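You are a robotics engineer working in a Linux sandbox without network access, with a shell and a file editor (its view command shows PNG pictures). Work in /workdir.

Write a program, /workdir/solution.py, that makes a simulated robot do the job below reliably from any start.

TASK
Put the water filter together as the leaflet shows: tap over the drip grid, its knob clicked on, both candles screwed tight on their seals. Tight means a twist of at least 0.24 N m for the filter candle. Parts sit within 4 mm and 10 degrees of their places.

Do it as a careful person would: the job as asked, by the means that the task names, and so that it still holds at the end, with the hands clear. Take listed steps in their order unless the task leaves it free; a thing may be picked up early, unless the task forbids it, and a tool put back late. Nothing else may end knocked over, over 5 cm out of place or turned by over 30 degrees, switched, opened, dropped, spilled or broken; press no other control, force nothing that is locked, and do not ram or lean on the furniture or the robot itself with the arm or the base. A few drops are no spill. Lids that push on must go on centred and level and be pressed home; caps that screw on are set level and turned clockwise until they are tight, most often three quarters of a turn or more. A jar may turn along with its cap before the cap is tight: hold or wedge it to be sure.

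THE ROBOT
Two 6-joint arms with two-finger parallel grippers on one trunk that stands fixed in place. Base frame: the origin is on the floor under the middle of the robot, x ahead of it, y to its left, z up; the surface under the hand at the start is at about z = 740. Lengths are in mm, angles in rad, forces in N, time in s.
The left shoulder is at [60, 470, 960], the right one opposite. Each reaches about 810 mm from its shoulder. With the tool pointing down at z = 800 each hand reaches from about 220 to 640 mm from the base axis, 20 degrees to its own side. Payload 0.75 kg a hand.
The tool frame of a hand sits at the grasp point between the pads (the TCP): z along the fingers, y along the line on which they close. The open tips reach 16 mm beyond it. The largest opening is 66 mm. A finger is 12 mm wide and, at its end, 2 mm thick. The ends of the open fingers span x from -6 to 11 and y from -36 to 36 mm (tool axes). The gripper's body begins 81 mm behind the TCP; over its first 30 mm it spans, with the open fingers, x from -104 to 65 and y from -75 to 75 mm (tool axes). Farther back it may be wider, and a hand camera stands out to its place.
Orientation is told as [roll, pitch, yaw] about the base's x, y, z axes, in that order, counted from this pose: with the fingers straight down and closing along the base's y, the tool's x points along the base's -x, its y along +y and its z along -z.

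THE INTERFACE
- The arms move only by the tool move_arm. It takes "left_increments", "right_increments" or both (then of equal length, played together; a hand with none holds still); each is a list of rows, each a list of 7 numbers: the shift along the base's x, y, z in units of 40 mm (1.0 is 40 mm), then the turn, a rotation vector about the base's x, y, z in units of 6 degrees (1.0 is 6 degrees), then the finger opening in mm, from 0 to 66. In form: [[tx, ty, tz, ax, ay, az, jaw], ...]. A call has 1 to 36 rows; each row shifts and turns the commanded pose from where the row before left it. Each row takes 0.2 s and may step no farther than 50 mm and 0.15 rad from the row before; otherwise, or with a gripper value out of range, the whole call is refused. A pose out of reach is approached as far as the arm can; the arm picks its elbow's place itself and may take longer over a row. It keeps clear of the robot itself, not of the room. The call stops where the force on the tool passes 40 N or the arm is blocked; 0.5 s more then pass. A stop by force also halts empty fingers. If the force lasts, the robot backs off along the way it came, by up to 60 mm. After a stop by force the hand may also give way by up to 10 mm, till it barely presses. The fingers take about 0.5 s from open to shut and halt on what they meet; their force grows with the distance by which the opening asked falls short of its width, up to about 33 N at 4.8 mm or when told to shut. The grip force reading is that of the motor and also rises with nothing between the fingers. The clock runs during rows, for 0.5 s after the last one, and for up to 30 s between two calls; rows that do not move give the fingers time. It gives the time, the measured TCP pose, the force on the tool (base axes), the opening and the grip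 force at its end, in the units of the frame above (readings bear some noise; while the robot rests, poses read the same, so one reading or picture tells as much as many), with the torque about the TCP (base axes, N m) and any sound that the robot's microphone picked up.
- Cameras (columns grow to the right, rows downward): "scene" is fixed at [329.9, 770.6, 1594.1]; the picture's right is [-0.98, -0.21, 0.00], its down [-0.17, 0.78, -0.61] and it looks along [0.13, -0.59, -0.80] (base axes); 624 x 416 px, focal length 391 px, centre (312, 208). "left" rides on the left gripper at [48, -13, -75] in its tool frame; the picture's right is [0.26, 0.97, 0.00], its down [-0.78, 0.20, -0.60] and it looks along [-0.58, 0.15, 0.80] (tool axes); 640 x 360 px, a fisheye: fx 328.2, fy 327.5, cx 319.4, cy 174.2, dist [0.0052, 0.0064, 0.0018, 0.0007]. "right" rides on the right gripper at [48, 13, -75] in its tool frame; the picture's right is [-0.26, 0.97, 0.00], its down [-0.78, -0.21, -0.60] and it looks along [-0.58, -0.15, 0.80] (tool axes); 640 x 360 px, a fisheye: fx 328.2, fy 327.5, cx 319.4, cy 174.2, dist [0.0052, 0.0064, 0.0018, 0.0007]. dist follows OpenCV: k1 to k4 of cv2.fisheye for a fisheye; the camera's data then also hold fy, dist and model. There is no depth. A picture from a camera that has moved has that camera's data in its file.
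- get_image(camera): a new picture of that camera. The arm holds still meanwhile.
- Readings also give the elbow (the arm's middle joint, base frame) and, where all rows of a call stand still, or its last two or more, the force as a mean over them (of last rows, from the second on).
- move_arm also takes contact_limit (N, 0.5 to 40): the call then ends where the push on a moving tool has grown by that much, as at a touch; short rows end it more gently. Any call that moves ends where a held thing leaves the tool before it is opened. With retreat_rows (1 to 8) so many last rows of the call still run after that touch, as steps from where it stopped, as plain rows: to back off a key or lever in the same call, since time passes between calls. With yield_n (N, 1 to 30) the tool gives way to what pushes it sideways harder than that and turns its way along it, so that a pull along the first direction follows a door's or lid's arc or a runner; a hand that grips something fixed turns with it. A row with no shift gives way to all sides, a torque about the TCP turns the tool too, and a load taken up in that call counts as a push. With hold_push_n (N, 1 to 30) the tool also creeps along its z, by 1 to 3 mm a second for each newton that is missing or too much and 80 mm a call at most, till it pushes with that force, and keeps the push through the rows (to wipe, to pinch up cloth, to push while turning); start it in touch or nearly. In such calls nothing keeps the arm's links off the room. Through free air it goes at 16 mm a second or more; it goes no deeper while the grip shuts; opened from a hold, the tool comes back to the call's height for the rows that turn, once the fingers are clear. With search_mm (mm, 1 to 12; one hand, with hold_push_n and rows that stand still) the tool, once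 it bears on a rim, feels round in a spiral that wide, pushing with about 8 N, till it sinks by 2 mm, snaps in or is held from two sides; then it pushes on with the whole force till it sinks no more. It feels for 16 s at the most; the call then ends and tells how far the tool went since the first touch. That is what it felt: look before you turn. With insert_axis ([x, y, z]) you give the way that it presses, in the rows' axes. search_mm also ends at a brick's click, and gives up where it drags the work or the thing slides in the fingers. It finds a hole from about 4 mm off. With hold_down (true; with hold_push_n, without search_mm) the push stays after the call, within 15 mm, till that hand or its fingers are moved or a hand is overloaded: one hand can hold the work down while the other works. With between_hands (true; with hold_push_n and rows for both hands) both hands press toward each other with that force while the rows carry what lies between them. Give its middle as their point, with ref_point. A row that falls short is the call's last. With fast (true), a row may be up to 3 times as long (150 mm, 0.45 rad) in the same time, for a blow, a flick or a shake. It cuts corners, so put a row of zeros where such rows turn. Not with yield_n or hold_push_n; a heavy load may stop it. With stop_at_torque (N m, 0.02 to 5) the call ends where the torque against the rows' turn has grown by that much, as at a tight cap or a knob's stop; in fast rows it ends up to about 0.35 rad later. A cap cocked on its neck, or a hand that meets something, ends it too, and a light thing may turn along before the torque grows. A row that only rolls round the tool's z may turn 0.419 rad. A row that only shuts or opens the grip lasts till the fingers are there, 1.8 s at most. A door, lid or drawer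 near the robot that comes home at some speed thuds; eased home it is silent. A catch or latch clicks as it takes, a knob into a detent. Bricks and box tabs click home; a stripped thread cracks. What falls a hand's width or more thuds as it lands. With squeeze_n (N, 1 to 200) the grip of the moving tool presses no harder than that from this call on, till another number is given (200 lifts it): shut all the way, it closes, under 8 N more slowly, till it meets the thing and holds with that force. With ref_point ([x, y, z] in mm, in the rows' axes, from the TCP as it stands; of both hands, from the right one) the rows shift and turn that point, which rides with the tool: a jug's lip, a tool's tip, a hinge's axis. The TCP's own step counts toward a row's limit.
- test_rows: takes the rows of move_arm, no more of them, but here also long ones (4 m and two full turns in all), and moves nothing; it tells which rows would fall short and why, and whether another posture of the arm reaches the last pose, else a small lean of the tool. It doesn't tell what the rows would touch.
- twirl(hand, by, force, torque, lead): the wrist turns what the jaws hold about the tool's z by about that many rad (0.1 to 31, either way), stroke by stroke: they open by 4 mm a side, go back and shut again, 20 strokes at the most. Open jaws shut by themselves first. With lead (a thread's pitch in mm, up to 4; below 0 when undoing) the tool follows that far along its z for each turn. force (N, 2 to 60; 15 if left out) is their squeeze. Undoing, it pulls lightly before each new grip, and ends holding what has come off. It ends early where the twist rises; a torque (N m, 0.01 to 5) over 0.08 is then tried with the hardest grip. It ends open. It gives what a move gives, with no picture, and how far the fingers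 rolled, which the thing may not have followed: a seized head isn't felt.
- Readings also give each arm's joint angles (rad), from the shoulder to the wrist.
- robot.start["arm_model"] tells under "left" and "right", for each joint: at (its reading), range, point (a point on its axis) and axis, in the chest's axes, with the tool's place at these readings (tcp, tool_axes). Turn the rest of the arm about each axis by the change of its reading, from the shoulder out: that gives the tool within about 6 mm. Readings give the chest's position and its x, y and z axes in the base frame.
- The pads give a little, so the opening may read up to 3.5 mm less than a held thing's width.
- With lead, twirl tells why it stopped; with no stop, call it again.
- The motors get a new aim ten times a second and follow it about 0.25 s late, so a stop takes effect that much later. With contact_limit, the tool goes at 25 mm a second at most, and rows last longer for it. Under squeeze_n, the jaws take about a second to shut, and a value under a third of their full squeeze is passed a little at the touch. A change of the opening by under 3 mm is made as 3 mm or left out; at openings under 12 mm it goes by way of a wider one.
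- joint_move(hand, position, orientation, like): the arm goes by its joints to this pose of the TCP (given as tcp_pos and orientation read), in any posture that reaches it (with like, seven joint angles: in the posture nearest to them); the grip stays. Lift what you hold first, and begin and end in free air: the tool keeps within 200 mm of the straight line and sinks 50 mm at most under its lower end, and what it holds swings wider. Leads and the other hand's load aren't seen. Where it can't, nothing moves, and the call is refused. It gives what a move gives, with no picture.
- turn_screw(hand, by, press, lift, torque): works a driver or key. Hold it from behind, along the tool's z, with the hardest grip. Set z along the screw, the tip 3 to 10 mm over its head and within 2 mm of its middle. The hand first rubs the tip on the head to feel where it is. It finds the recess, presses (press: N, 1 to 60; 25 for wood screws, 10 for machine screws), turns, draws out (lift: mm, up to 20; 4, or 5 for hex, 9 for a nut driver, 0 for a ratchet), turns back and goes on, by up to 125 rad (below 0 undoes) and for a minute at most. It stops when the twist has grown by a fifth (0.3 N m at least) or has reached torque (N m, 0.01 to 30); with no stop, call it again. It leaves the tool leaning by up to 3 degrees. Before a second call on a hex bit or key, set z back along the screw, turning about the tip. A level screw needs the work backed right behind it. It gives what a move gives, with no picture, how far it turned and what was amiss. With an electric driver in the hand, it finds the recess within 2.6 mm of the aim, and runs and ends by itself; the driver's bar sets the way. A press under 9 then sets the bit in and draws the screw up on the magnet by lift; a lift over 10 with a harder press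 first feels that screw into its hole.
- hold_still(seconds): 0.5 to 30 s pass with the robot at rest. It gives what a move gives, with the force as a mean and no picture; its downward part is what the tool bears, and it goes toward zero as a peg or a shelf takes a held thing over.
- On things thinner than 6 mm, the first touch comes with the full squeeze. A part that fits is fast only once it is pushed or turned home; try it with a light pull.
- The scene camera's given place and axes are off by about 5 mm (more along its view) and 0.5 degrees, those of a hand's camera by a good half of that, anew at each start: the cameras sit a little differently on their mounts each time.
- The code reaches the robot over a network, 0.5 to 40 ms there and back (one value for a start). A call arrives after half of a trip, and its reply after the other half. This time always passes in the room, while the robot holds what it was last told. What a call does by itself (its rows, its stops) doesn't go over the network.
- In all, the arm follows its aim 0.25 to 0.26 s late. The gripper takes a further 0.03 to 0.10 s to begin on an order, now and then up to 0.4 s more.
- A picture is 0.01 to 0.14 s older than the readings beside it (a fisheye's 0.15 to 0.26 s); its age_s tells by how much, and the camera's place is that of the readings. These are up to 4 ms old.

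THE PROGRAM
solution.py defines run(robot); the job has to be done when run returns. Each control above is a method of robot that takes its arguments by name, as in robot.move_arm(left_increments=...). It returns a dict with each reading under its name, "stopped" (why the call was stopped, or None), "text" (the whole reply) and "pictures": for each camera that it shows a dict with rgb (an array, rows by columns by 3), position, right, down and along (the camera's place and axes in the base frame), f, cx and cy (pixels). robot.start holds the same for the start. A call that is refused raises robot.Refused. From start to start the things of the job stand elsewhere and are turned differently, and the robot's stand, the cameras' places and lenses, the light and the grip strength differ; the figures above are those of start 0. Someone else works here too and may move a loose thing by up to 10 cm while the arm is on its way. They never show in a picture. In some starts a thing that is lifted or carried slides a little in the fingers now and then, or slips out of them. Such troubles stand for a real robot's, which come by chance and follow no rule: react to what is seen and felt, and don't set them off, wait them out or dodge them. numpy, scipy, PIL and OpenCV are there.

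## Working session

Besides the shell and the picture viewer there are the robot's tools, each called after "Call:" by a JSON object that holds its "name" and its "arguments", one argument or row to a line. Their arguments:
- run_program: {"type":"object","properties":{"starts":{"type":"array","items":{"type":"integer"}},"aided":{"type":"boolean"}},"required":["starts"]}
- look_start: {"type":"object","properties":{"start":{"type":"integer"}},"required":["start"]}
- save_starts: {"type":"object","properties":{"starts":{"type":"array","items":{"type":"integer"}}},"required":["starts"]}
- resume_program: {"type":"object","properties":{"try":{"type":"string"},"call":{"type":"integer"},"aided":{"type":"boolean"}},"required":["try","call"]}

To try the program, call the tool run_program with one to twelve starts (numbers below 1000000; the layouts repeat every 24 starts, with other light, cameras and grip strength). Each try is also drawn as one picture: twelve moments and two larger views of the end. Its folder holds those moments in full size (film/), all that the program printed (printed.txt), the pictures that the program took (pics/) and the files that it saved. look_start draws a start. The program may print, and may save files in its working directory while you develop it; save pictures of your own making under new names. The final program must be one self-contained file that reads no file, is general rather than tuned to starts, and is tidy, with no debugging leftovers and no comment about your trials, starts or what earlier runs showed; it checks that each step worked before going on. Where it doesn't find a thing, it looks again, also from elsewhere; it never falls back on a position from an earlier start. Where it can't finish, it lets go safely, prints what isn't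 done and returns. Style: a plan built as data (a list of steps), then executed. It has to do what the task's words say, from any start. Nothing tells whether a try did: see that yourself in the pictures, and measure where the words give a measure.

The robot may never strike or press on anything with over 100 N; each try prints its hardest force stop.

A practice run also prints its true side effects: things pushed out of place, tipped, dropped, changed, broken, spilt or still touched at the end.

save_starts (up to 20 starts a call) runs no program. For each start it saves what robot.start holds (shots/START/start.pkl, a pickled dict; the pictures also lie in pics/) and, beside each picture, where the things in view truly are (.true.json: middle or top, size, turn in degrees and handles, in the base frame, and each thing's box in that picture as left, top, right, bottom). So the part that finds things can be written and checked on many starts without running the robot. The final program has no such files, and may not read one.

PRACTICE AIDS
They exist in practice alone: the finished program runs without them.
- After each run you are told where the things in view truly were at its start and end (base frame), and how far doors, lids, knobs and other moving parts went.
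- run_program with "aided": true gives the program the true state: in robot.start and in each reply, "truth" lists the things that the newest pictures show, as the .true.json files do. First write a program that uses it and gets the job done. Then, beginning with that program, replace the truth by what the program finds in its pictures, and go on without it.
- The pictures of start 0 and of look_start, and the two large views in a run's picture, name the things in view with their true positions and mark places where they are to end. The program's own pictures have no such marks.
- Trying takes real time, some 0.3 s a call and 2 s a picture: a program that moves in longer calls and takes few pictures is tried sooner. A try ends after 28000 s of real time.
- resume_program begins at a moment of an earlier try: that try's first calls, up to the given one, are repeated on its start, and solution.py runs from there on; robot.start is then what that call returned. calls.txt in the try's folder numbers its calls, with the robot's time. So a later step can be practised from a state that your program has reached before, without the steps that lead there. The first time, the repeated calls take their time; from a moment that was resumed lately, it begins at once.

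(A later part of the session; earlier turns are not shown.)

```bash
cd /workdir; cat src/g_room.py src/h_moves.py
```

```text
# ---------------------------------------------------------------- room on the table

# on: the part that takes it. at: its foot in that part's frame. entry: how far above its seat the two first meet.
# drop: how far above its seat it is let go. push: with which it is seated (N). stir: the radius of the circles in
# which it feels its way in. lean: the most that the fingers may lean there. yaws: the ways it may face, counted from
# the tray (None: any). rest: how far above its seat it stays until it is screwed down.
Seat = namedtuple("Seat", "on at entry drop push stir lean yaws rest", defaults=(None, 0.0))
SEATS = {
    "grid": Seat("stand", (TAP, 0, 5.8), 9, 3, 0.0, 0, 0.4),
    "tap tank": Seat("stand", (0, 0, 61.8), 10, 0, 2.0, 3.0, 0.7, (0,)),
    "knob": Seat("tap tank", (TAP, 0, 48.0), 10, 0, 1.5, 2.0, 0.4),
    "cage": Seat("tap tank", (0, 0, 11.8), 22, 1, 0.0, 0, 0.3),
    "dish": Seat("tap tank", (0, 0, 110.0), 8, 0, 2.0, 4.0, 0.7),
    "cartridge": Seat("dish", (0, 0, -28.0), 44, 8, 0.0, 0, 0.7),
    "candle tank": Seat("dish", (0, 0, 23.5), 8, 0, 2.0, 4.0, 0.6, (0.05 - np.pi / 2, 0.05 + np.pi / 2)),
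    "seal 1": Seat("candle tank", (STUD, 0, 11.7), 30, 14, 0.0, 0, 0.2),
    "seal 2": Seat("candle tank", (-STUD, 0, 11.7), 30, 14, 0.0, 0, 0.2),
    "candle 1": Seat("candle tank", (STUD, 0, 21.0), 21, 9.2, 3.0, 0, 0.2, rest=9.2),
    "candle 2": Seat("candle tank", (-STUD, 0, 21.0), 21, 9.2, 3.0, 0, 0.2, rest=9.2),
    "lid": Seat("candle tank", (0, 0, 85.2), 10, 0, 2.0, 4.0, 0.4),
}
BUILDER = "right"
BUILDING_REACH = 462.0
FARTHEST_PLACE = 690.0
HANDY = 6.0


class Room:
    """Plans where things must stand so that the stand can be drawn within reach of both hands and built upon."""

    def __init__(self, world, space):
        self.world, self.space, self.table = world, space, None
        self.fitted, self.drawn, self.came_from = [], False, {}

    def loose(self):
        return [part for part in SEATS if part not in self.fitted]

    def stack_on(self, base):
        """A part with all that has been fitted on it."""
        return [base] + [p for part in self.fitted if SEATS[part].on == base for p in self.stack_on(part)]

    def work_spot(self):
        """Where the stand is well on the table, and the top of the finished filter is within the builder's reach."""
        stand, shoulder = self.world.pose("stand"), shoulder_of(BUILDER)
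        x = np.clip(self.table.front + 88, 375, 420)
        y = shoulder[1] - SIDES[BUILDER] * np.sqrt(BUILDING_REACH ** 2 - (x - shoulder[0]) ** 2)
        return stand if self.drawn else Pose([x, y, TABLE], stand.R)

    def next_pull(self):
        """A pinch at the leading point of the stand's lip, and how far towards the work spot that hand can draw it."""
        stand = self.world.pose("stand")
        way = self.work_spot().p - stand.p
        grasps = [Grasp(hand, bearing(way), side, lean) for hand, side, lean in product(SIDES, (-1, 1), LEANS)]
        for share in (1.0, 0.85, 0.7, 0.5, 0.3):
            ends = [end.up(z) for end in (stand, stand.moved(share * way)) for z in (0, 30)]
            cost, grasp = min((max(effort(g.hand, tool_on("stand", end, g)) for end in ends) + 4 * g.lean ** 2, g)
                              for g in grasps)
            if cost < HANDY - 1.5:
                return grasp, ends[-1].p
        raise Trouble("the stand is out of reach")

    def lane(self):
        """The discs that the stand and its tray will pass over, with their margins."""
        ways = [self.work_spot()] if self.drawn else line(self.world.pose("stand"), self.work_spot(), 25)
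        return [(middle, radius + (15 if radius > 50 else 25)) for pose in ways for middle, radius in discs("stand", pose)]

    def places_when(self, part):
        """Where everything will be once it is this part's turn, and its seat then."""
        places = {p: self.world.pose(p) for p in self.world.parts}
        if part != "grid":
            places["stand"] = self.work_spot()
        for name, seat in SEATS.items():
            pose = Pose(places[seat.on].out(seat.at), places["stand"].R @ about_z((seat.yaws or [0])[0]))
            if name == part:
                return places, pose
            if name not in self.fitted or not self.drawn:
                places[name] = pose

    def way_to_seat(self, part, source, moving=()):
        places, target = self.places_when(part)
        places = {p: pose for p, pose in places.items() if p not in moving or list(SEATS).index(p) < list(SEATS).index(part)}
        seat = SEATS[part]
        turns = seat.yaws and [wrap(places["stand"].yaw + yaw - source.yaw) for yaw in seat.yaws]
        return self.space.best_move(part, source, target.up(seat.drop), turns, places, seat.entry - seat.drop + 8, seat.lean)

    def in_lane(self, part):
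        lane = self.lane()
        return any(gaps_to(middle, lane) < radius for middle, radius in discs(part, self.world.pose(part)))

    def misplaced(self):
        """The loose parts that are in the stand's way, or out of reach for their step; the large ones first."""
        parts = [p for p in self.loose() if self.in_lane(p)]
        parts += [p for p in self.loose() if p not in parts and self.way_to_seat(p, self.world.pose(p), parts).cost > HANDY]
        return sorted(parts, key=lambda p: (p == "lid") - 2 * (RADIUS[kind_of(p)] > 50) - RADIUS[kind_of(p)] / 100)

    def free_points(self, part, taken, least):
        """Points on the table where the part has room, and how much."""
        radius = EXTENT[kind_of(part)]
        edge = 22 + 0.8 * radius
        x, y = np.meshgrid(np.arange(self.table.front + edge, FARTHEST_PLACE, 15),
                           np.arange(self.table.right + edge, self.table.left - edge, 15))
        points = np.column_stack([x.ravel(), y.ravel()])
        room = gaps_to(points, taken) - radius
        return points[room > least], room[room > least]

    def covered(self, parts):
        return [disc for p in parts for disc in discs(p, self.world.pose(p))]

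    def place_for(self, part, moving, reserved, handy):
        """A place out of the stand's way; if handy, one from which the part can be fitted.

        It also tells whether one of the parts that are moving is still there.
        """
        world, source = self.world, self.world.pose(part)
        others = [p for p in world.parts if p != part]
        taken = self.covered([p for p in others if p not in moving]) + reserved + [(m, r - 15) for m, r in self.lane()]
        points, room = self.free_points(part, taken, 20)
        users = [other_than(BUILDER) if part in ("tap tank", "dish", "knob") else BUILDER] if handy else SIDES
        reach = np.min([np.linalg.norm(points - shoulder_of(h)[:2], axis=1) for h in users], 0) - PINCHES[kind_of(part)].radius
        beside = np.linalg.norm(points - self.work_spot().p[:2], axis=1)
        blocked = gaps_to(points, self.covered(others)) - EXTENT[kind_of(part)] < 20
        cost = (np.maximum(reach - (560 if RADIUS[kind_of(part)] < 50 else 590), 0) / 25 + np.maximum(300 - reach, 0) / 40
                + np.maximum(205 - beside, 0) / 15 + np.maximum(45 - room, 0) / 12 + blocked
                + np.linalg.norm(points - source.p[:2], axis=1) / 150)
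        for _ in range(12 if len(points) else 0):
            i = cost.argmin()
            place = Pose([*points[i], TABLE], source.R)
            if cost[i] < np.inf and (not handy or self.way_to_seat(part, place, moving).cost < HANDY - 1):
                return place, blocked[i]
            cost[np.linalg.norm(points - points[i], axis=1) < 35] = np.inf
        return None, True

    def move_to(self, part, place):
        """The move that takes a part to a place, or else to where the other hand can take it over."""
        source = self.world.pose(part)
        move = lambda a, b: self.space.best_move(part, a, b, [0] if part in ("tap tank", "candle tank") else None)
        direct = move(source, place)
        if direct.cost < HANDY:
            return direct
        points, room = self.free_points(part, self.covered([p for p in self.world.parts if p != part]), 15)
        reach = np.max([np.linalg.norm(points - shoulder_of(h)[:2], axis=1) for h in SIDES], axis=0)
        for i in np.argsort(reach + 2 * np.maximum(35 - room, 0))[:40:4]:
            first = move(source, Pose([*points[i], TABLE]))
            if first.cost < HANDY and move(first.target, place).cost < HANDY:
                return first
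        return direct

    def next_move(self, parts):
        """The first of these parts that can be shifted now, and its move; at the least, one out of the stand's way."""
        for handy, group in ((True, parts), (False, [p for p in parts if self.in_lane(p)])):
            reserved = []
            for k, part in enumerate(group):
                place, blocked = self.place_for(part, group[k + 1:], reserved, handy)
                move = NO_MOVE if blocked else self.move_to(part, place)
                if move.grasp:
                    return part, move
                reserved += discs(part, place) if place else []
        return None, NO_MOVE

    def spare_place(self, part):
        """The nearest free place on the table at which a held part can be set down."""
        world, hand, source = self.world, self.world.holder[part], self.world.pose(part)
        standing = [p for p in world.parts if not world.holder[p]]
        points = self.free_points(part, self.covered(standing), 20)[0]
        points = points[np.argsort(np.linalg.norm(points - self.came_from.get(part, source.p)[:2], axis=1))]
        for point, angle in product(points[::2], (0, 0.6, -0.6, 1.2, -1.2)):
            place = Pose([*point, TABLE], about_z(source.yaw + angle))
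            tool = place @ world.value[part].inv()
            if (max(effort(hand, tool), effort(hand, tool.up(30))) < HANDY - 2
                    and self.space.cramp(hand, part, tool, loose_for(kind_of(part)), None) < 2):
                return place
        raise Trouble(f"there is no place for the {part}")


# ---------------------------------------------------------------- moving the hands

class Mover:
    """Moves the tools to true poses."""

    def __init__(self, robot):
        self.robot = robot
        self.arms = {hand: Arm(robot, hand) for hand in SIDES}
        self.world = World(robot, self.arms)
        self.space = Space(self.world)

    def rest_pose(self, hand):
        return Pose([330, 470 * SIDES[hand], 1010], tool_axes(0.0))

    def follow(self, hand, path, **options):
        stopped = self.arms[hand].follow(path, **options)["stopped"]
        if stopped:
            raise Trouble(f"the {hand} hand was stopped ({stopped})")

    def travel(self, hand, goal):
        step = 28 if self.world.held_by(hand) else 42
        path = [q for leg in self.space.route(hand, goal) for q in paced(hand, leg, step)]
        if path:
            self.follow(hand, path, learn=0.7)

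    def slide(self, hand, goal, step=15.0, learn=0.7, **options):
        path = [self.world.readings_for(hand, tool) for tool in line(self.world.pose(hand), goal)]
        self.follow(hand, paced(hand, [self.arms[hand].q] + path[1:], step), learn=learn, **options)

    def settle(self, hand, goal, tolerance=0.7, point=(0, 0, 10), tries=4):
        """Corrects the tool's pose until a point of it (tool frame) is that near its place."""
        for _ in range(tries):
            tool = self.world.pose(hand)
            miss = goal.out(point) - tool.out(point)
            if np.linalg.norm(miss * [1, 1, 0.5]) < tolerance and np.linalg.norm(tool.to(goal)[3:]) < 0.012:
                return
            self.slide(hand, goal)

    def rest(self, hand):
        self.travel(hand, self.rest_pose(hand))
        self.arms[hand].reset(self.world.readings_for(hand, self.rest_pose(hand)))

    def use(self, hand):
        """Gets the other hand out of this one's way."""
        other = other_than(hand)
        if np.linalg.norm(self.world.pose(other).p - self.rest_pose(other).p) > 40:
            self.rest(other)

    def bear(self, hand, weight):
        part = self.world.held_by(hand)
        lever = self.world.pose(part).p - self.world.pose(hand).p if part else np.zeros(3)
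        self.arms[hand].load = weight * np.r_[UP, np.cross(lever, UP)]


# ---------------------------------------------------------------- keeping the parts in sight

PARTS = ["stand", *SEATS]
OUTLOOKS = {"left": [(340, 250), (590, 400), (330, 560)], "right": [(340, -20), (570, -170), (330, -360)]}
ON_TABLE = (SEARCH_X > 225) & (SEARCH_X < 800) & (SEARCH_Y > -600) & (SEARCH_Y < 900)


class Scout(Mover):
    """Finds the parts, and finds them again when they are not where they were."""

    def __init__(self, robot):
        super().__init__(robot)
        self.room = Room(self.world, self.space)
        self.doubted = set()

    def look(self, camera, view=None):
        """Corrects the belief by a new picture, and notes the parts that it fails to show."""
        seen = self.world.fit(view or self.world.take(camera))
        for part, sighting in seen.items():
            if sighting.samples > 20 and sighting.match < 0.2:
                self.doubted.add(part)
            elif sighting.samples > 10 and sighting.match > 0.45:
                self.doubted.discard(part)
        return seen

    def chart(self, camera, view=None):
        view = view or self.world.take(camera)
        self.look(camera, view)
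        return Chart(view)

    def go_and_see(self, hand, point, distance=400.0, heading=None):
        """Turns a hand's camera on a point; tells whether that could be done."""
        tool = self.space.outlook(hand, np.array([*point, TABLE][:3], float), distance, heading)
        if tool is not None:
            self.use(hand)
            self.arms[hand].jaw = 66.0
            self.travel(hand, tool)
        return tool is not None

    def adopt(self, charts, parts):
        """Searches the pictures for these parts and notes those that are found; tells which are not."""
        world, missing = self.world, list(parts)
        known = [(kind_of(p), world.pose(p)) for p in world.parts if p not in parts]
        for find in search(charts, [kind_of(p) for p in parts], known, ON_TABLE):
            part = next(p for p in missing if kind_of(p) == find.kind)
            missing.remove(part)
            self.doubted.discard(part)
            if part not in world.parts or np.linalg.norm(world.pose(part).to(find.pose) * [1, 1, 0, 0, 0, 100]) > 8:
                world.put_on_table(part, find.pose.p, find.pose.yaw, 4)
        world.forget(missing)
        return missing

    def survey(self):
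        """Looks over the table with all three cameras, measures how they sit, and finds every part."""
        for hand, arm in self.arms.items():
            arm.reset(joints_for(hand, self.rest_pose(hand)))
        self.adopt([self.chart("scene")], ["stand", "dish", "lid"])
        charts = []
        for hand, points in OUTLOOKS.items():
            measured = False
            for point in points:
                if self.go_and_see(hand, point):
                    view = self.world.take(hand)
                    measured = measured or self.world.measure_mount(hand, view)
                    charts.append(self.chart(hand, view))
        charts.append(self.chart("scene"))
        self.room.table = table_from([chart.table_votes() for chart in charts])
        self.seek(self.adopt(charts, PARTS), charts)

    def seek(self, parts, charts=()):
        """Looks for lost parts: from where the cameras are, then near where they were, then all over the table."""
        last = [self.world.pose(p).p[:2] for p in parts if p in self.world.parts]
        nearer = lambda point: min(SIDES, key=lambda h: np.linalg.norm(shoulder_of(h)[:2] - point))
        stops = [(nearer(point), point - [40, 0], None) for point in last]
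        stops += [(hand, point, heading) for heading in (None, 1.2, -1.2) for hand in SIDES for point in OUTLOOKS[hand]]
        self.world.forget(parts)
        charts = list(charts)
        for hand, point, heading in stops if parts else ():
            if not self.world.held_by(hand) and self.go_and_see(hand, point, 360, heading):
                charts = charts[-5:] + [self.chart(hand), self.chart("scene")]
                parts = self.adopt(charts, parts)
                if not parts:
                    break
        if parts:
            raise Trouble(f"the {' and the '.join(parts)} cannot be found")
```

```bash
cd /workdir; cat src/i_skills.py src/j_job.py
```

```text
# ---------------------------------------------------------------- handling the parts

STAND_DRAG = 1.5


def press(force):
    return np.r_[-force * UP, 0, 0, 0]


def pinched(kind, in_tool):
    """A part's pose in the tool once the pads have centred and squared it."""
    pinch = PINCHES[kind]
    point = in_tool.out([0, 0, pinch.height])
    point[1] -= np.sign(point[1]) * pinch.radius
    axis = in_tool.R[:, 2]
    square = turn(np.cross(axis, unit(axis * [1, 0, 1])))
    return Pose(square @ (in_tool.p - point) + point * [1, 0, 1], square @ in_tool.R)


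class Handler(Scout):
    """Takes parts up and sets them down."""

    def unsettle(self):
        """Allows for the play in the stack after it was touched."""
        for base in ("stand", "tap tank", "dish", "candle tank"):
            if base == "stand" or base in self.room.fitted:
                self.world.loosen_together(self.room.stack_on(base), spread(0.7, 0, 0, 0.01))

    def confirm(self, hand, part):
        """Looks whether a part is still where it was."""
        if part in self.room.fitted:
            return self.look(hand)
        self.world.loosen_together(self.room.stack_on(part), spread(3, 0, 0, 0.03))
        seen = self.look(hand).get(part, UNSEEN)
        if seen.samples > 10 and seen.match < 0.35:
            self.doubted.add(part)
            raise Trouble(f"the {part} is not where it was")

    def take_hold(self, part, grasp):
        world, hand, kind = self.world, grasp.hand, kind_of(part)
        arm, pinch = self.arms[hand], PINCHES[kind]
        over = HEIGHT[kind] - pinch.height + pinch.inset
        tool = lambda height: tool_on(kind, world.pose(part), grasp).up(height)
        arm.jaw = gap_for(kind)
        self.travel(hand, drawn_in(hand, tool(over + 25)))
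        self.confirm(hand, part)
        self.slide(hand, tool(over + 5))
        self.settle(hand, tool(over + 5), 1.5, tries=2)
        self.slide(hand, tool(0), step=7)
        self.settle(hand, tool(0), 1.3, tries=3)
        arm.grip(0, squeeze_n=pinch.squeeze)
        if not self.grips(hand, part):
            raise Trouble(f"the {hand} hand has missed the {part}")

    def grips(self, hand, part):
        width = self.arms[hand].width
        return width > 1.2 and abs(width - PINCHES[kind_of(part)].width) < 4.5

    def pick(self, part, grasp):
        world, hand, kind = self.world, grasp.hand, kind_of(part)
        self.take_hold(part, grasp)
        if world.pose(part).p[2] < TABLE + 3:
            self.room.came_from[part] = world.pose(part).p
        world.hold(part, hand, pinched(kind, world.pose(hand).inv() @ world.pose(part)))
        self.bear(hand, PINCHES[kind].weight)
        self.slide(hand, drawn_in(hand, world.pose(hand).up(22)), step=8, learn=0.3)
        self.see_held(hand, 1.0)

    def see_held(self, hand, doubt):
        """Measures how a part lies in the fingers."""
        part, view = self.world.held_by(hand), self.world.take(hand)
        swing = 0.04 if PINCHES[kind_of(part)].radius else 0.012
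        for scale in (doubt, 4.0) if self.grips(hand, part) else ():
            self.world.loosen(part, np.diag(np.square(scale * np.array([1.5, 0.3, 1.5, swing / 2, swing, swing]))))
            if self.look(hand, view).get(part, UNSEEN).match > 0.28:
                return
        raise Trouble(f"the {part} does not sit well in the {hand} hand")

    def tool_for(self, part, pose):
        return pose @ self.world.value[part].inv()

    def let_go(self, hand):
        world, arm, part = self.world, self.arms[hand], self.world.held_by(hand)
        arm.load = np.zeros(6)
        arm.relax(loose_for(kind_of(part)) if part else min(66.0, arm.width + 10))
        if part:
            world.put(part, world.pose(part), spread(1.5, 2.5, 0.02, 0.02), on=hand)

    def back_off(self, hand, height=45.0):
        self.slide(hand, drawn_in(hand, self.world.pose(hand).up(height)), step=10, learn=0.3)

    def set_down(self, part, target):
        world, hand = self.world, self.world.holder[part]
        self.travel(hand, drawn_in(hand, self.tool_for(part, target).up(18)))
        self.slide(hand, self.tool_for(part, target), step=5, learn=0, wrench=press(1.5))
        standing = world.pose(part)
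        self.let_go(hand)
        world.put_on_table(part, standing.p, standing.yaw, 3)
        self.back_off(hand)
        self.confirm(hand, part)

    def carry(self, part, move):
        self.pick(part, move.grasp)
        self.set_down(part, move.target)

    def seat_of(self, part):
        return self.world.pose(SEATS[part].on).out(SEATS[part].at)

    def offer(self, part, facing):
        """Brings a held part to just above its seat."""
        world, hand, entry = self.world, self.world.holder[part], SEATS[part].entry
        above = lambda height: self.tool_for(part, Pose(self.seat_of(part), facing).up(entry + height))
        self.travel(hand, drawn_in(hand, above(20)))
        self.see_held(hand, 1.0)
        if SEATS[part].on == "stand" and "stand" in self.doubted:
            raise Trouble("the stand is not where it was")
        self.slide(hand, above(6), step=7)
        self.see_held(hand, 0.2)
        self.settle(hand, above(4), 0.7, world.value[part].p)

    def lower(self, part, facing):
        """Lets a held part down into its seat, and stirs it round a little so that it finds its way in."""
        world, hand, seat = self.world, self.world.holder[part], SEATS[part]
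        goal = self.tool_for(part, Pose(self.seat_of(part), facing).up(seat.drop))
        self.slide(hand, goal, step=4, learn=0, wrench=press(seat.push))
        if seat.stir:
            circles = [goal.moved(seat.stir * min(3, k + 1, 17 - k) / 3 * level(k * np.pi / 4)) for k in range(18)]
            self.arms[hand].load = self.arms[hand].load + press(seat.push)
            self.follow(hand, [world.readings_for(hand, tool) for tool in circles], wrench=press(0))
            self.bear(hand, PINCHES[kind_of(part)].weight)
        self.unsettle()

    def push_down(self, hand, force):
        self.slide(hand, self.world.pose(hand), learn=0, wrench=press(force))

    def misfit(self, part):
        """How far a part is beside and above its seat."""
        d = self.world.pose(part).p - self.seat_of(part)
        return np.hypot(d[0], d[1]), d[2]

    def drag(self, grasp, spot):
        """Pulls the stand over the table by its lip, with the grid in its tray."""
        world, hand = self.world, grasp.hand
        self.take_hold("stand", grasp)
        start, stand = world.pose(hand), world.pose("stand")
        way = np.r_[spot[:2] - stand.p[:2], 0]
        self.arms[hand].load = np.r_[STAND_DRAG * unit(way), 0, 0, 0]
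        try:
            self.slide(hand, start.moved(way), step=14, learn=0)
        finally:
            self.let_go(hand)
            moved = world.pose(hand) @ start.inv() @ stand
            world.put_on_table("stand", moved.p, moved.yaw, 6)
            self.reckon_grid()
        self.back_off(hand)
        self.look(hand)

    def reckon_grid(self):
        if "grid" in self.room.fitted:
            self.world.put("grid", Pose(self.seat_of("grid")), spread(1, 0.3, 0.002, 0.01), on="stand")

    def steady(self, part, hand, side):
        """Pinches a fitted part's rim, as near the bearing side as there is room, and holds it down."""
        pose, space = self.world.pose(part), self.space
        options = [(cost + 4 * lean ** 2 + 2 * wrap(grasp.bearing - side) ** 2, grasp, tool)
                   for lean in LEANS if lean <= PINCHES[part].lean
                   for cost, grasp, tool in stances(hand, part, pose, lean, 0, 35)]
        for _, grasp, tool in sorted(options, key=lambda o: o[0])[:60]:
            if (space.gap_to_other_arm(hand, [joints_for(hand, tool.up(h)) for h in (0, 40)]) > 0
                    and space.cramp(hand, part, tool, gap_for(part), None) < 3):
                self.take_hold(part, grasp)
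                return self.push_down(hand, 9)
        raise Trouble(f"the {part} cannot be held down")


# ---------------------------------------------------------------- the job

PITCH, STROKE = 3.0, 5.6
SCREWING_GRIP, SCREWING_PRESS = 68.0, 10.0
TIGHT = 0.36


class Job(Handler):
    """The steps of the plan. Each can be begun again after a trouble."""

    # ---- preparing the table

    def shift_first(self, parts):
        """Shifts one of these parts to a better place; tells whether there was one."""
        part, move = self.room.next_move(parts)
        if part:
            self.use(move.grasp.hand)
            self.carry(part, move)
        return bool(part)

    def make_room(self):
        for _ in range(24):
            if not self.shift_first(self.room.misplaced()):
                break
        if any(self.room.in_lane(part) for part in self.room.loose()):
            raise Trouble("the way of the stand is not clear")

    def draw_stand(self):
        for _ in range(6):
            self.make_room()
            if np.linalg.norm(self.room.work_spot().p - self.world.pose("stand").p) < 12:
                self.room.drawn = True
                return
            grasp, spot = self.room.next_pull()
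            self.use(grasp.hand)
            self.drag(grasp, spot)
        raise Trouble("the stand does not come to the work spot")

    # ---- fitting a part

    def fetch(self, part):
        """Takes a part up in a way that serves for its seat; tells the way that it is to face there."""
        for _ in range(4):
            move = self.room.way_to_seat(part, self.world.pose(part))
            if move.cost < HANDY + 2 or not self.shift_first([part]) and move.grasp:
                self.use(move.grasp.hand)
                self.pick(part, move.grasp)
                return move.target.R
        raise Trouble(f"the {part} cannot be brought within reach")

    def insert(self, part):
        """Fetches a part and lowers it into its seat; tells the hand that still holds it."""
        facing = self.fetch(part)
        hand, seat = self.world.holder[part], SEATS[part]
        for _ in range(3):
            self.offer(part, facing)
            self.lower(part, facing)
            if self.misfit(part)[1] < seat.drop + 5:
                return hand
            self.back_off(hand, 15)
        raise Trouble(f"the {part} does not go in")

    def leave(self, part):
        """Lets a part go in its seat, and draws the hand back."""
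        world, hand, seat = self.world, self.world.holder[part], SEATS[part]
        self.let_go(hand)
        pose = world.pose(part)
        place = Pose([*pose.p[:2], self.seat_of(part)[2] + seat.rest], about_z(pose.yaw))
        world.put(part, place, spread(1.5, 2 + (seat.drop - seat.rest) / 3, 0.02, 0.02), on=seat.on)
        self.back_off(hand, 45 if seat.at[2] > 40 or seat.on != "candle tank" and part != "cage" else 80)
        return hand

    def fault(self, part, hand):
        """Looks how a part sits. Below 1 it is well in its seat."""
        world, seat, kind = self.world, SEATS[part], kind_of(part)
        seen = self.look(hand).get(part, UNSEEN) if RADIUS[kind] < 50 else UNSEEN
        for distance in (260, 330):
            if seen.samples > 12 and seen.match > 0.3:
                break
            if self.go_and_see(hand, world.pose(part).out([0, 0, 0.7 * HEIGHT[kind]]), distance):
                seen = self.look(hand).get(part, UNSEEN)
        if seen.match < 0.2:
            self.doubted.add(part)
            raise Trouble(f"the {part} is not to be seen in its seat")
        pose, (beside, above) = world.pose(part), self.misfit(part)
        askew = min(abs(wrap(pose.yaw - world.pose("stand").yaw - yaw)) for yaw in seat.yaws) if seat.yaws else 0
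        return max(beside / 4.5, (above - seat.rest) / (3 + (seat.drop - seat.rest) / 3),
                   pose.tilt * RADIUS[kind] / 1.3, askew / 0.09)

    def accept(self, part):
        """Notes a part as fitted, level in its seat."""
        world, seat, pose = self.world, SEATS[part], self.world.pose(part)
        yaw = pose.yaw
        if seat.yaws:
            yaw += np.pi * (abs(wrap(yaw - world.pose("stand").yaw - seat.yaws[0])) > np.pi / 2)
        place = Pose([*pose.p[:2], self.seat_of(part)[2] + seat.rest], about_z(yaw))
        world.put(part, place, spread(0.6, 0 if seat.rest else 0.3, 0.001, 0.01), on=seat.on)
        self.room.fitted.append(part)

    def fit(self, part):
        for bearable in (1.0, 1.2, 1.5, 2.0):
            self.insert(part)
            if self.fault(part, self.leave(part)) < bearable:
                return self.accept(part)
        raise Trouble(f"the {part} does not sit well")

    def click_on(self, part):
        """Sets the knob on its stem and presses it until it clicks, while the other hand holds the tank down."""
        hand, tank = self.insert(part), SEATS[part].on
        arm, helper = self.arms[hand], other_than(hand)
        self.steady(tank, helper, self.world.pose(tank).yaw + np.pi)
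        arm.heard = ""
        for force in (17, 23, 30):
            if not arm.heard:
                self.push_down(hand, force)
        if not arm.heard:
            raise Trouble(f"the {part} does not click")
        self.unsettle()
        self.leave(part)
        self.accept(part)
        self.let_go(helper)
        self.back_off(helper)
        self.unsettle()
        self.look(hand)
        self.look(helper)

    # ---- screwing a candle down

    def wound_back(self, part, height=0.0):
        """The upright pose of the builder's tool round a candle, turned as far back as a stroke needs."""
        tool = Pose(self.world.pose(part).p, tool_axes(0.0)).up(SCREWING_GRIP + height)
        return tool @ Pose(R=about_z(SIDES[BUILDER] * joints_for(BUILDER, tool)[5] - STROKE / 2))

    def stroke(self, part):
        """Turns a gripped candle, in ever smaller steps as it nears its seal; tells whether it came tight."""
        arm, turned = self.arms[BUILDER], 0.0
        while turned < STROKE - 0.01:
            to_go = self.misfit(part)[1] * 2 * np.pi / PITCH
            step = min(STROKE - turned, max(0.08, 0.4 * (to_go - 1.2)) if to_go < 12 else STROKE)
            arm.roll(step)
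            turned += step
            self.world.value[part] = self.world.value[part].up(-step * PITCH / (2 * np.pi))
            if not self.grips(BUILDER, part):
                raise Trouble(f"the {part} has slipped from the fingers")
            if arm.torque[2] > TIGHT:
                return True
        return False

    def tighten(self, part):
        world, hand, arm = self.world, BUILDER, self.arms[BUILDER]
        self.use(hand)
        arm.jaw = 60.0
        self.travel(hand, self.wound_back(part, 30))
        self.look(hand)
        self.settle(hand, self.wound_back(part, 24), 1.2, tries=2)
        self.slide(hand, self.wound_back(part), step=6)
        for _ in range(6):
            self.settle(hand, self.wound_back(part), 1.3, tries=2)
            arm.grip(0, squeeze_n=200)
            self.push_down(hand, SCREWING_PRESS)
            tight = self.stroke(part)
            arm.relax(56)
            if tight:
                break
            arm.roll(-STROKE)
            self.unsettle()
            self.look(hand)
        self.back_off(hand, 50)
        self.unsettle()
        world.loosen_together(self.room.stack_on(SEATS[part].on), spread(0, 0, 0, 0.05))
        world.loosen(part, spread(0, 1.5, 0, 0))
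        self.look(hand)
        if not tight or self.misfit(part)[1] > 3.5:
            raise Trouble(f"the {part} does not come tight on its seal")

    # ---- troubles

    def empty_hands(self):
        """Sets down what the hands hold, or notes that it is lost, and draws them back."""
        for hand, arm in self.arms.items():
            part = self.world.held_by(hand)
            if part and not self.grips(hand, part):
                self.world.put_on_table(part, self.world.pose(part).p, 0.0, 30)
                self.doubted.add(part)
            if not self.world.held_by(hand) and np.linalg.norm(self.world.pose(hand).p - self.rest_pose(hand).p) > 40:
                self.let_go(hand)
                self.back_off(hand, 70)
        for hand in SIDES:
            if part := self.world.held_by(hand):
                self.use(hand)
                self.bear(hand, PINCHES[kind_of(part)].weight)
                self.set_down(part, self.room.spare_place(part))

    def take_stock(self):
        """Looks over the table, and seeks the loose parts that are not where they were."""
        self.look("scene")
        movable = self.room.loose() + ["stand"] * ("tap tank" not in self.room.fitted)
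        lost = [part for part in movable if part in self.doubted or part not in self.world.parts]
        self.seek(lost)
        if "stand" in lost:
            self.reckon_grid()

    def withdraw(self):
        for hand in SIDES:
            self.rest(hand)

    def carry_out(self, step):
        """Does a step, and begins it again after a trouble; tells the trouble that made it give up, if any."""
        trouble = None
        for _ in range(TRIES):
            try:
                if trouble:
                    self.empty_hands()
                    self.withdraw()
                if self.room.table:
                    self.take_stock()
                return step.action(self, *step.parts)
            except (Trouble, self.robot.Refused) as error:
                trouble = error
                print(f"Trouble in '{step.text}': {error}")
        return trouble

    def stand_down(self):
        for action in (self.empty_hands, self.withdraw):
            try:
                action()
            except (Trouble, self.robot.Refused) as error:
                print(f"Trouble in standing down: {error}")


Step = namedtuple("Step", "text action parts", defaults=((),))
TRIES = 5
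PLAN = [
    Step("find the parts", Job.survey),
    Step("lay the drip grid in the tray", Job.fit, ["grid"]),
    Step("draw the stand within reach of both hands", Job.draw_stand),
    Step("set the tap tank on the stand, its tap over the grid", Job.fit, ["tap tank"]),
    Step("click the knob on the tap", Job.click_on, ["knob"]),
    Step("set the stone cage in the tap tank", Job.fit, ["cage"]),
    Step("set the middle dish on the tap tank", Job.fit, ["dish"]),
    Step("hang the cartridge in the dish", Job.fit, ["cartridge"]),
    Step("set the candle tank on the dish", Job.fit, ["candle tank"]),
    Step("put a seal on the first stud", Job.fit, ["seal 1"]),
    Step("put a seal on the second stud", Job.fit, ["seal 2"]),
    Step("set a candle on the first stud", Job.fit, ["candle 1"]),
    Step("screw the first candle tight", Job.tighten, ["candle 1"]),
    Step("set a candle on the second stud", Job.fit, ["candle 2"]),
    Step("screw the second candle tight", Job.tighten, ["candle 2"]),
    Step("put the lid on", Job.fit, ["lid"]),
    Step("take the hands away", Job.withdraw),
]


def run(robot):
    job = Job(robot)
    for k, step in enumerate(PLAN):
        if job.carry_out(step):
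            job.stand_down()
            print("Not done: " + "; ".join(later.text for later in PLAN[k:]) + ".")
            return
    print("The water filter is put together.")
```

```bash
cd /workdir; cat dev/harness.py dev/x3.py dev/r.py dev/mk.sh dev/show.sh dev/fake.py dev/t4.py dev/util.py dev/common.py dev/t8.py
```

```text
# ======== dev harness
import pickle, time, os, traceback
exec(open('/workdir/dev/util.py').read())
LOG=open('dev.txt','w'); T0=time.time(); LOG.write(time.ctime()+' cpus %d\n'%os.cpu_count())
def log(*a):
    LOG.write(f'{time.time()-T0:4.0f} #{Rec.n} '+' '.join(str(x) for x in a)+'\n'); LOG.flush()
class Rec:
    n=0; truth=None
    def __init__(s,r): s.r=r; s.start=r.start; s.Refused=r.Refused; s.calls=[]; Rec.truth=r.start.get('truth')
    def __getattr__(s,name):
        def f(**k):
            o=getattr(s.r,name)(**k); Rec.n+=1; Rec.last=o
            if name=='get_image': Rec.truth=o.get('truth'); Rec.pic=o['pictures'][k['camera']]
            s.calls.append((name,k,{a:b for a,b in o.items() if a not in('pictures','truth')}))
            extra=[l for l in o.get('text','').split('\n') if not l.startswith(('left_','right_','clock','chest','left joints','right joints')) and l.strip()] if name!='get_image' else []
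            if extra: log('   TEXT',name,' | '.join(extra)[:400])
            return o
        return f
NF=[0]
_fit=World.fit
def fit(self,view,parts=None):
    NF[0]+=1; before={p:self.pose(p) for p in self.parts}; c0=self.frame(view.camera)[0]; v0=dict(self.value)
    snap=dict(value=dict(self.value),index=dict(self.index),cov=self.cov.astype(np.float64),holder=dict(self.holder),arms={h:(a.q,a.sense,a.width) for h,a in self.arms.items()},pic=Rec.pic,camera=view.camera,parts=parts,truth=Rec.truth)
    enc=lambda v:('P',v.p,v.R) if isinstance(v,Pose) else v
    snap['value']={k:enc(v) for k,v in snap['value'].items()}
    os.makedirs('snap',exist_ok=True); pickle.dump(snap,open(f'snap/{NF[0]}.pkl','wb'))
    seen=_fit(self,view,parts); d=c0.to(view.pose); tr=truth_things(Rec.truth or []); out=[]
    for p,x in seen.items():
        P=self.pose(p); e=''; c=[t for k,t in tr if k==kind_of(p)]
        if c:
            t=min(c,key=lambda t:np.linalg.norm(t.p-P.p)); h=HEIGHT[kind_of(p)]/2; ee=P.out([0,0,h])-t.out([0,0,h]); e=' e%.1f,%.1f,%.1f'%tuple(ee)
            if t.true_tilt or P.tilt>0.015: e+=' t%.1f/%d'%(np.degrees(P.tilt),t.true_tilt)
        mv=np.linalg.norm(v0[p].p-self.value[p].p)
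        if self.holder[p] or mv>0.4 or (x.match<0.4 and x.samples>15) or P.p[2]>745 or p=='stand': out.append(f"{p}{'*' if self.holder[p] else ''}:{x.samples:.0f}/{x.match:.2f} m{mv:.1f}{e}")
    log(f'  look{NF[0]}',view.camera[0],np.round(d[:3],1),np.round(d[3:]*1e3),'; '.join(out))
    return seen
World.fit=fit
_follow=Arm.follow
def follow(self,path,**k):
    r=_follow(self,path,**k); a=chain(self.hand,path[-1]).tool; d=a.to(chain(self.hand,self.q).tool)
    log('  mv',self.hand[0],len(path),np.round(a.p).astype(int),'err',np.round(d[:3],1),np.round((self.q-path[-1])*1e3).astype(int),'F',np.round(self.force).astype(int),'w',self.width,'push' if k.get('wrench') is not None else '',r['stopped'] or '')
    return r
Arm.follow=follow
def traced(cls,*names):
    for n in names:
        def w(f,n=n):
            def g(self,*a,**k):
                log(n.upper(),*[(np.round(x.p).astype(int) if isinstance(x,Pose) else x) for x in a]); return f(self,*a,**k)
            return g
        if hasattr(cls,n): setattr(cls,n,w(getattr(cls,n)))
def seed_truth(W,truth):
    T={}
    for k,p in truth_things(truth):
        n=k if k not in('seal','candle') else k+(' 2' if k+' 1' in T else ' 1'); T[n]=p; W.put_on_table(n,p.p[:2],p.yaw,1.0)
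def enc(v):
    if isinstance(v,Pose): return {'__P':(v.p,v.R)}
    if isinstance(v,dict): return {k:enc(x) for k,x in v.items()}
    if isinstance(v,list): return [enc(x) for x in v]
    return v
def dec(v):
    if isinstance(v,dict): return Pose(*v['__P']) if '__P' in v else {k:dec(x) for k,x in v.items()}
    if isinstance(v,list): return [dec(x) for x in v]
    return v
SKIP=('robot','arms','world','space','room')
def save_state(s,tag=''):
    os.makedirs('state',exist_ok=True); f=lambda o:enc({k:v for k,v in o.__dict__.items() if k not in SKIP})
    pickle.dump(dict(job=f(s),world=f(s.world),arms={h:f(a) for h,a in s.arms.items()},nf=NF[0],room={k:(tuple(v) if k=='table' else v) for k,v in f(s.room).items()}),open(f'state/{Rec.n}.pkl','wb')); log('=== STATE',Rec.n,tag)
def load_state(cls,r,run,call):
    d=pickle.load(open(f'/workdir/runs/{run}/state/{call}.pkl','rb')); s=cls.__new__(cls); s.__dict__.update(dec(d['job'])); s.robot=r; s.arms={}
    for h,a in d['arms'].items(): A=Arm.__new__(Arm); A.__dict__.update(dec(a)); A.robot=r; s.arms[h]=A
    W=World.__new__(World); W.__dict__.update(dec(d['world'])); W.robot=r; W.arms=s.arms; s.world=W; s.space=Space(W); s.room=Room(W,s.space); s.room.__dict__.update(dec(d['room'])); s.room.table=Table(*s.room.table); Rec.n=call; NF[0]=d['nf']
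    return s
def tr_dump(*kinds):
    for t in Rec.truth or []:
        if NAMES.get(t['name']) in kinds: log('   TRUE',t['name'],t['centre'],t['yaw'],t['tilt'],t['foot_top_z'])

_search=search
def search(charts,wanted,known,allowed):
    t=time.time(); F=_search(charts,wanted,known,allowed); log('SEARCH',len(charts),f'{time.time()-t:.0f}s',wanted if len(wanted)<5 else '','; '.join(f'{f.kind} {f.score:.2f} {f.pose.p[:2].round()} {f.pose.yaw:.2f}' for f in F)); return F
traced(Job,'pick','insert','lower','leave','drag','set_down','steady','tighten','empty_hands','seek','stand_down')
_fault=Job.fault
def fault(s,part,hand):
    f=_fault(s,part,hand); P=s.world.pose(part); log('FAULT',part,'%.2f'%f,np.round(s.misfit(part),1),'tilt %.3f'%P.tilt,'yaw %.1f'%np.degrees(wrap(P.yaw-s.world.pose('stand').yaw))); tr_dump(kind_of(part),kind_of(SEATS[part].on)); return f
Job.fault=fault
_lower=Job.lower
def lower(s,part,facing):
    log('offered',np.round(s.misfit(part),1)); _lower(s,part,facing); log('lowered',np.round(s.misfit(part),1))
Job.lower=lower
_roll=Arm.roll
def roll(s,a):
    r=_roll(s,a); log('  roll %.2f q6 %.3f lag %.0f T'%(a,s.q[5],1000*(joints_for(s.hand,s.aim)[5]-s.q[5])),s.torque,s.reading.p,s.width,r['stopped'] or ''); return r
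Arm.roll=roll
_print=print
def print(*a): log('PRINT',*a); _print(*a)
def go(s,first=0,last=99):
    try:
        for k,step in list(enumerate(PLAN))[first:last]:
            log('STEP',k,step.text,'clock',Rec.last['clock'] if Rec.n and hasattr(Rec,'last') and 'clock' in Rec.last else '')
            if s.carry_out(step): s.stand_down(); print('Not done from',step.text); break
            save_state(s,f'before step {k+1}')
            if k==0: log('table',s.room.table)
        s.world.take('scene'); tr_dump(*SHAPES)
    except Exception: log(traceback.format_exc()); _print('CRASH')
def run(robot):
    go(Job(Rec(robot)))
#!/bin/bash
cd /workdir; cat src/[a-z]_*.py > solution.py; [ -n "$1" ] && cat dev/harness.py "$@" >> solution.py; python3 -m py_compile solution.py && wc -l solution.py
#!/bin/bash
# show.sh [run] [regex to drop]
d=$(ls -d /workdir/runs/${1:-*}* | tail -1); echo $d
sed 's/np.float64//g; s/\(\.[0-9][0-9]\)[0-9][0-9][0-9]*/\1/g' $d/dev.txt | grep -v '^ \[' | grep -Ev "${2:-zzzz}" | cut -c1-${3:-230}
# kinematic stand-in for the robot: perfect tracking, no pictures
exec(open('/workdir/dev/common.py').read())
np.set_printoptions(suppress=True,linewidth=220,precision=2)
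TABLES={14:Table(232,-398,900),18:Table(232,-515,790)}
class Fake:
    class Refused(Exception): pass
    def __init__(s,shot):
        s.start=pickle.load(open(f'/workdir/shots/{shot}/start.pkl','rb')); s.q={h:np.delete(s.start[h+'_joint angles'],2) for h in SIDES}
        s.aim={h:chain(h,s.q[h]-sag(s.q[h])).tool for h in SIDES}; s.w={h:66. for h in SIDES}; s.n=0; s.job=None; s.short=0
    def reply(s):
        s.n+=1; o={'stopped':None,'text':''}
        for h in SIDES:
            T=chain(h,s.q[h]).tool
            o.update({h+'_width':s.w[h],h+'_wrist_force':[0,0,0],h+'_wrist_torque':[0,0,0],h+'_tcp_pos':T.p,h+'_orientation':Rotation.from_matrix(T.R@DOWN).as_euler('xyz'),h+'_joint angles':np.insert(s.q[h],2,0)})
        return o
    def joint_move(s,hand,position,orientation,like):
        s.aim[hand]=Pose(position,Rotation.from_euler('xyz',orientation).as_matrix()@DOWN); q=joints_for(hand,s.aim[hand]); s.q[hand]=q+sag(q); return s.reply()
    def move_arm(s,**k):
        for h in SIDES:
            for r in k.get(h+'_increments',[]):
                s.aim[h]=s.aim[h].moved(np.array(r[:3])*40,np.radians(np.array(r[3:6])*6)); s.w[h]=r[6]
                if np.linalg.norm(chain(h,joints_for(h,s.aim[h])).tool.p-s.aim[h].p)>1: s.short+=1
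            if h+'_increments' in k:
                s.q[h]=s.job.arms[h].want.copy() if hasattr(s.job.arms[h],'want') else s.q[h]
                if s.w[h]==0:
                    W=s.job.world; t=W.pose(h).out([2.5,0,10])
                    p=min(W.parts,key=lambda p:abs(np.hypot(*W.pose(p).into(t)[:2])-PINCHES[kind_of(p)].radius)+abs(W.pose(p).into(t)[2]-PINCHES[kind_of(p)].height)); s.w[h]=PINCHES[kind_of(p)].width
        return s.reply()
_f=Arm.follow
def follow(self,path,**k):
    self.want=path[-1]; return _f(self,path,**k)
Arm.follow=follow
_r=Arm.reset
def reset(self,q):
    _r(self,q); self.want=self.q
Arm.reset=reset
Scout.look=lambda s,camera,view=None:{p:Sighting(100,0.7) for p in s.world.parts}
def seed(W,shot):
    T={}
    for k,p in shot_truth(shot):
        n=k if k not in('seal','candle') else k+(' 2' if k+' 1' in T else ' 1'); T[n]=p; W.put_on_table(n,p.p[:2],p.yaw,1.0)
    return len(T)
World.take=lambda s,c:None
def _roll(self,angle):
    self.want=self.q+np.r_[0,0,0,0,0,angle]; _roll0(self,angle)
    J=self.robot.job; c=[p for p in J.room.fitted if kind_of(p)=='candle']
    if c and J.misfit(c[-1])[1]<0.05 and self.jaw==0: self.torque=np.array([0,0,0.5])
_roll0=Arm.roll; Arm.roll=_roll
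_pd=Handler.push_down
def _push(self,hand,force):
    _pd(self,hand,force)
    if force>=17: self.arms[hand].heard='snap'
Handler.push_down=_push
exec(open('/workdir/dev/fake.py').read())
_route=Space.route
def route(self,hand,goal):
    legs=_route(self,hand,goal); W=self.world; p=W.held_by(hand); A=W.arms[hand]
    qs=sum(legs,[])
    if qs:
        c=self.clearance(hand,[W.links(hand,q).tool for q in qs],max(A.width,A.jaw),p and (kind_of(p),W.value[p]))
        e=min(self.clearance(hand,[t],max(A.width,A.jaw),p and (kind_of(p),W.value[p])) for t in (W.pose(hand),goal))
        if c<min(e-2,10): print('  tight',hand,p,W.pose(hand).p.round(),goal.p.round(),round(c),round(e))
    return legs
Space.route=route
for shot in map(int,sys.argv[1:]):
    r=Fake(shot); s=Job(r); r.job=s; W=s.world; seed(W,shot); s.room.table=TABLES.get(shot%24,Table(285,-548,750)); t=time.time()
    for h in ('right','left'): s.arms[h].reset(joints_for(h,s.rest_pose(h)))
    out=[]
    for st in PLAN[1:]:
        e=s.carry_out(st); out.append(f'{r.n}'+(f'/{r.short}' if r.short else ''))
        if e: print('GIVE UP',st.text); break
    print('==',shot,' '.join(out),round(time.time()-t),flush=True)
np.set_printoptions(suppress=True,linewidth=220,precision=2)
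NAMES={'filter stand':'stand','drip grid':'grid','tap tank':'tap tank','stone cage':'cage','middle dish':'dish','carbon cartridge':'cartridge','candle tank':'candle tank','filter lid':'lid','rubber seal':'seal','tap knob':'knob','filter candle':'candle'}
def truth_things(tr):
    out=[]
    for t in tr:
        if t['name'] not in NAMES: continue
        k=NAMES[t['name']]; y=np.radians(t['yaw']); p=np.array(t['centre'],float); p[2]-=t['size'][2]/2
        if not t['tilt']: p[2]=t['foot_top_z'][0]
        if k in('stand','tap tank'):
            y-=np.pi/2; p-=level(y)*(34 if k=='stand' else 26)
        P=Pose(p,about_z(y)); P.true_tilt=t['tilt']; out.append((k,P))
    return out
def shot_truth(s):
    tr={}
    for f in glob.glob(f'/workdir/shots/{s}/pics/*.true.json'):
        for t in json.load(open(f))['things']: tr[tuple(t['centre'])]=t
    return truth_things(tr.values())
def overlay(v,bodies,s=1.5,gain=1.2):
    im=np.clip(cv2.resize(v.rgb[:,:,::-1],None,fx=s,fy=s,interpolation=cv2.INTER_CUBIC)*gain,0,255).astype(np.uint8)
    for c in cv2.findContours(v.free.copy(),cv2.RETR_LIST,cv2.CHAIN_APPROX_NONE)[0]: cv2.polylines(im,[(c*s).astype(np.int32)],True,(255,0,255),1)
    for k in range(len(bodies)):
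        e=edges_of(v,bodies,k)
        if not len(e.uv): continue
        r,w=likeliest(*peaks(v,e,3),0*e.uv[:,0],0.8)
        for (a,b),ww in zip(e.uv,w): cv2.circle(im,(int(round((a+.5)*s-.5)),int(round((b+.5)*s-.5))),1,(0,255,0) if ww>0.5 else (0,0,255),-1)
    return im
import pickle,glob,sys,os,json,time
for f in sorted(glob.glob('/workdir/src/[a-z]_*.py')): exec(compile(open(f).read(),f,'exec'))
exec(open('/workdir/dev/util.py').read())
exec(open('/workdir/dev/fake.py').read())
r=Fake(0); s=Job(r); r.job=s; W=s.world; seed(W,0); s.room.table=Table(285,-548,750)
for part in ('seal 1','seal 2'):
  places,target=s.room.places_when(part)
  for drop in (1,5,9,14):
    best=[]
    for lean in (0,0.07,-0.07,0.13,-0.13,0.2,-0.2,0.26,-0.26):
        for c,g,t in stances('right','seal',target.up(drop),lean,0,30):
            best.append((round(s.space.clearance('right',[t,t.up(10),t.up(20)],39,skip=[part],places=places),1),round(c,1),round(g.bearing,2),lean))
    print(part,drop,sorted(best,reverse=True)[:5])
```

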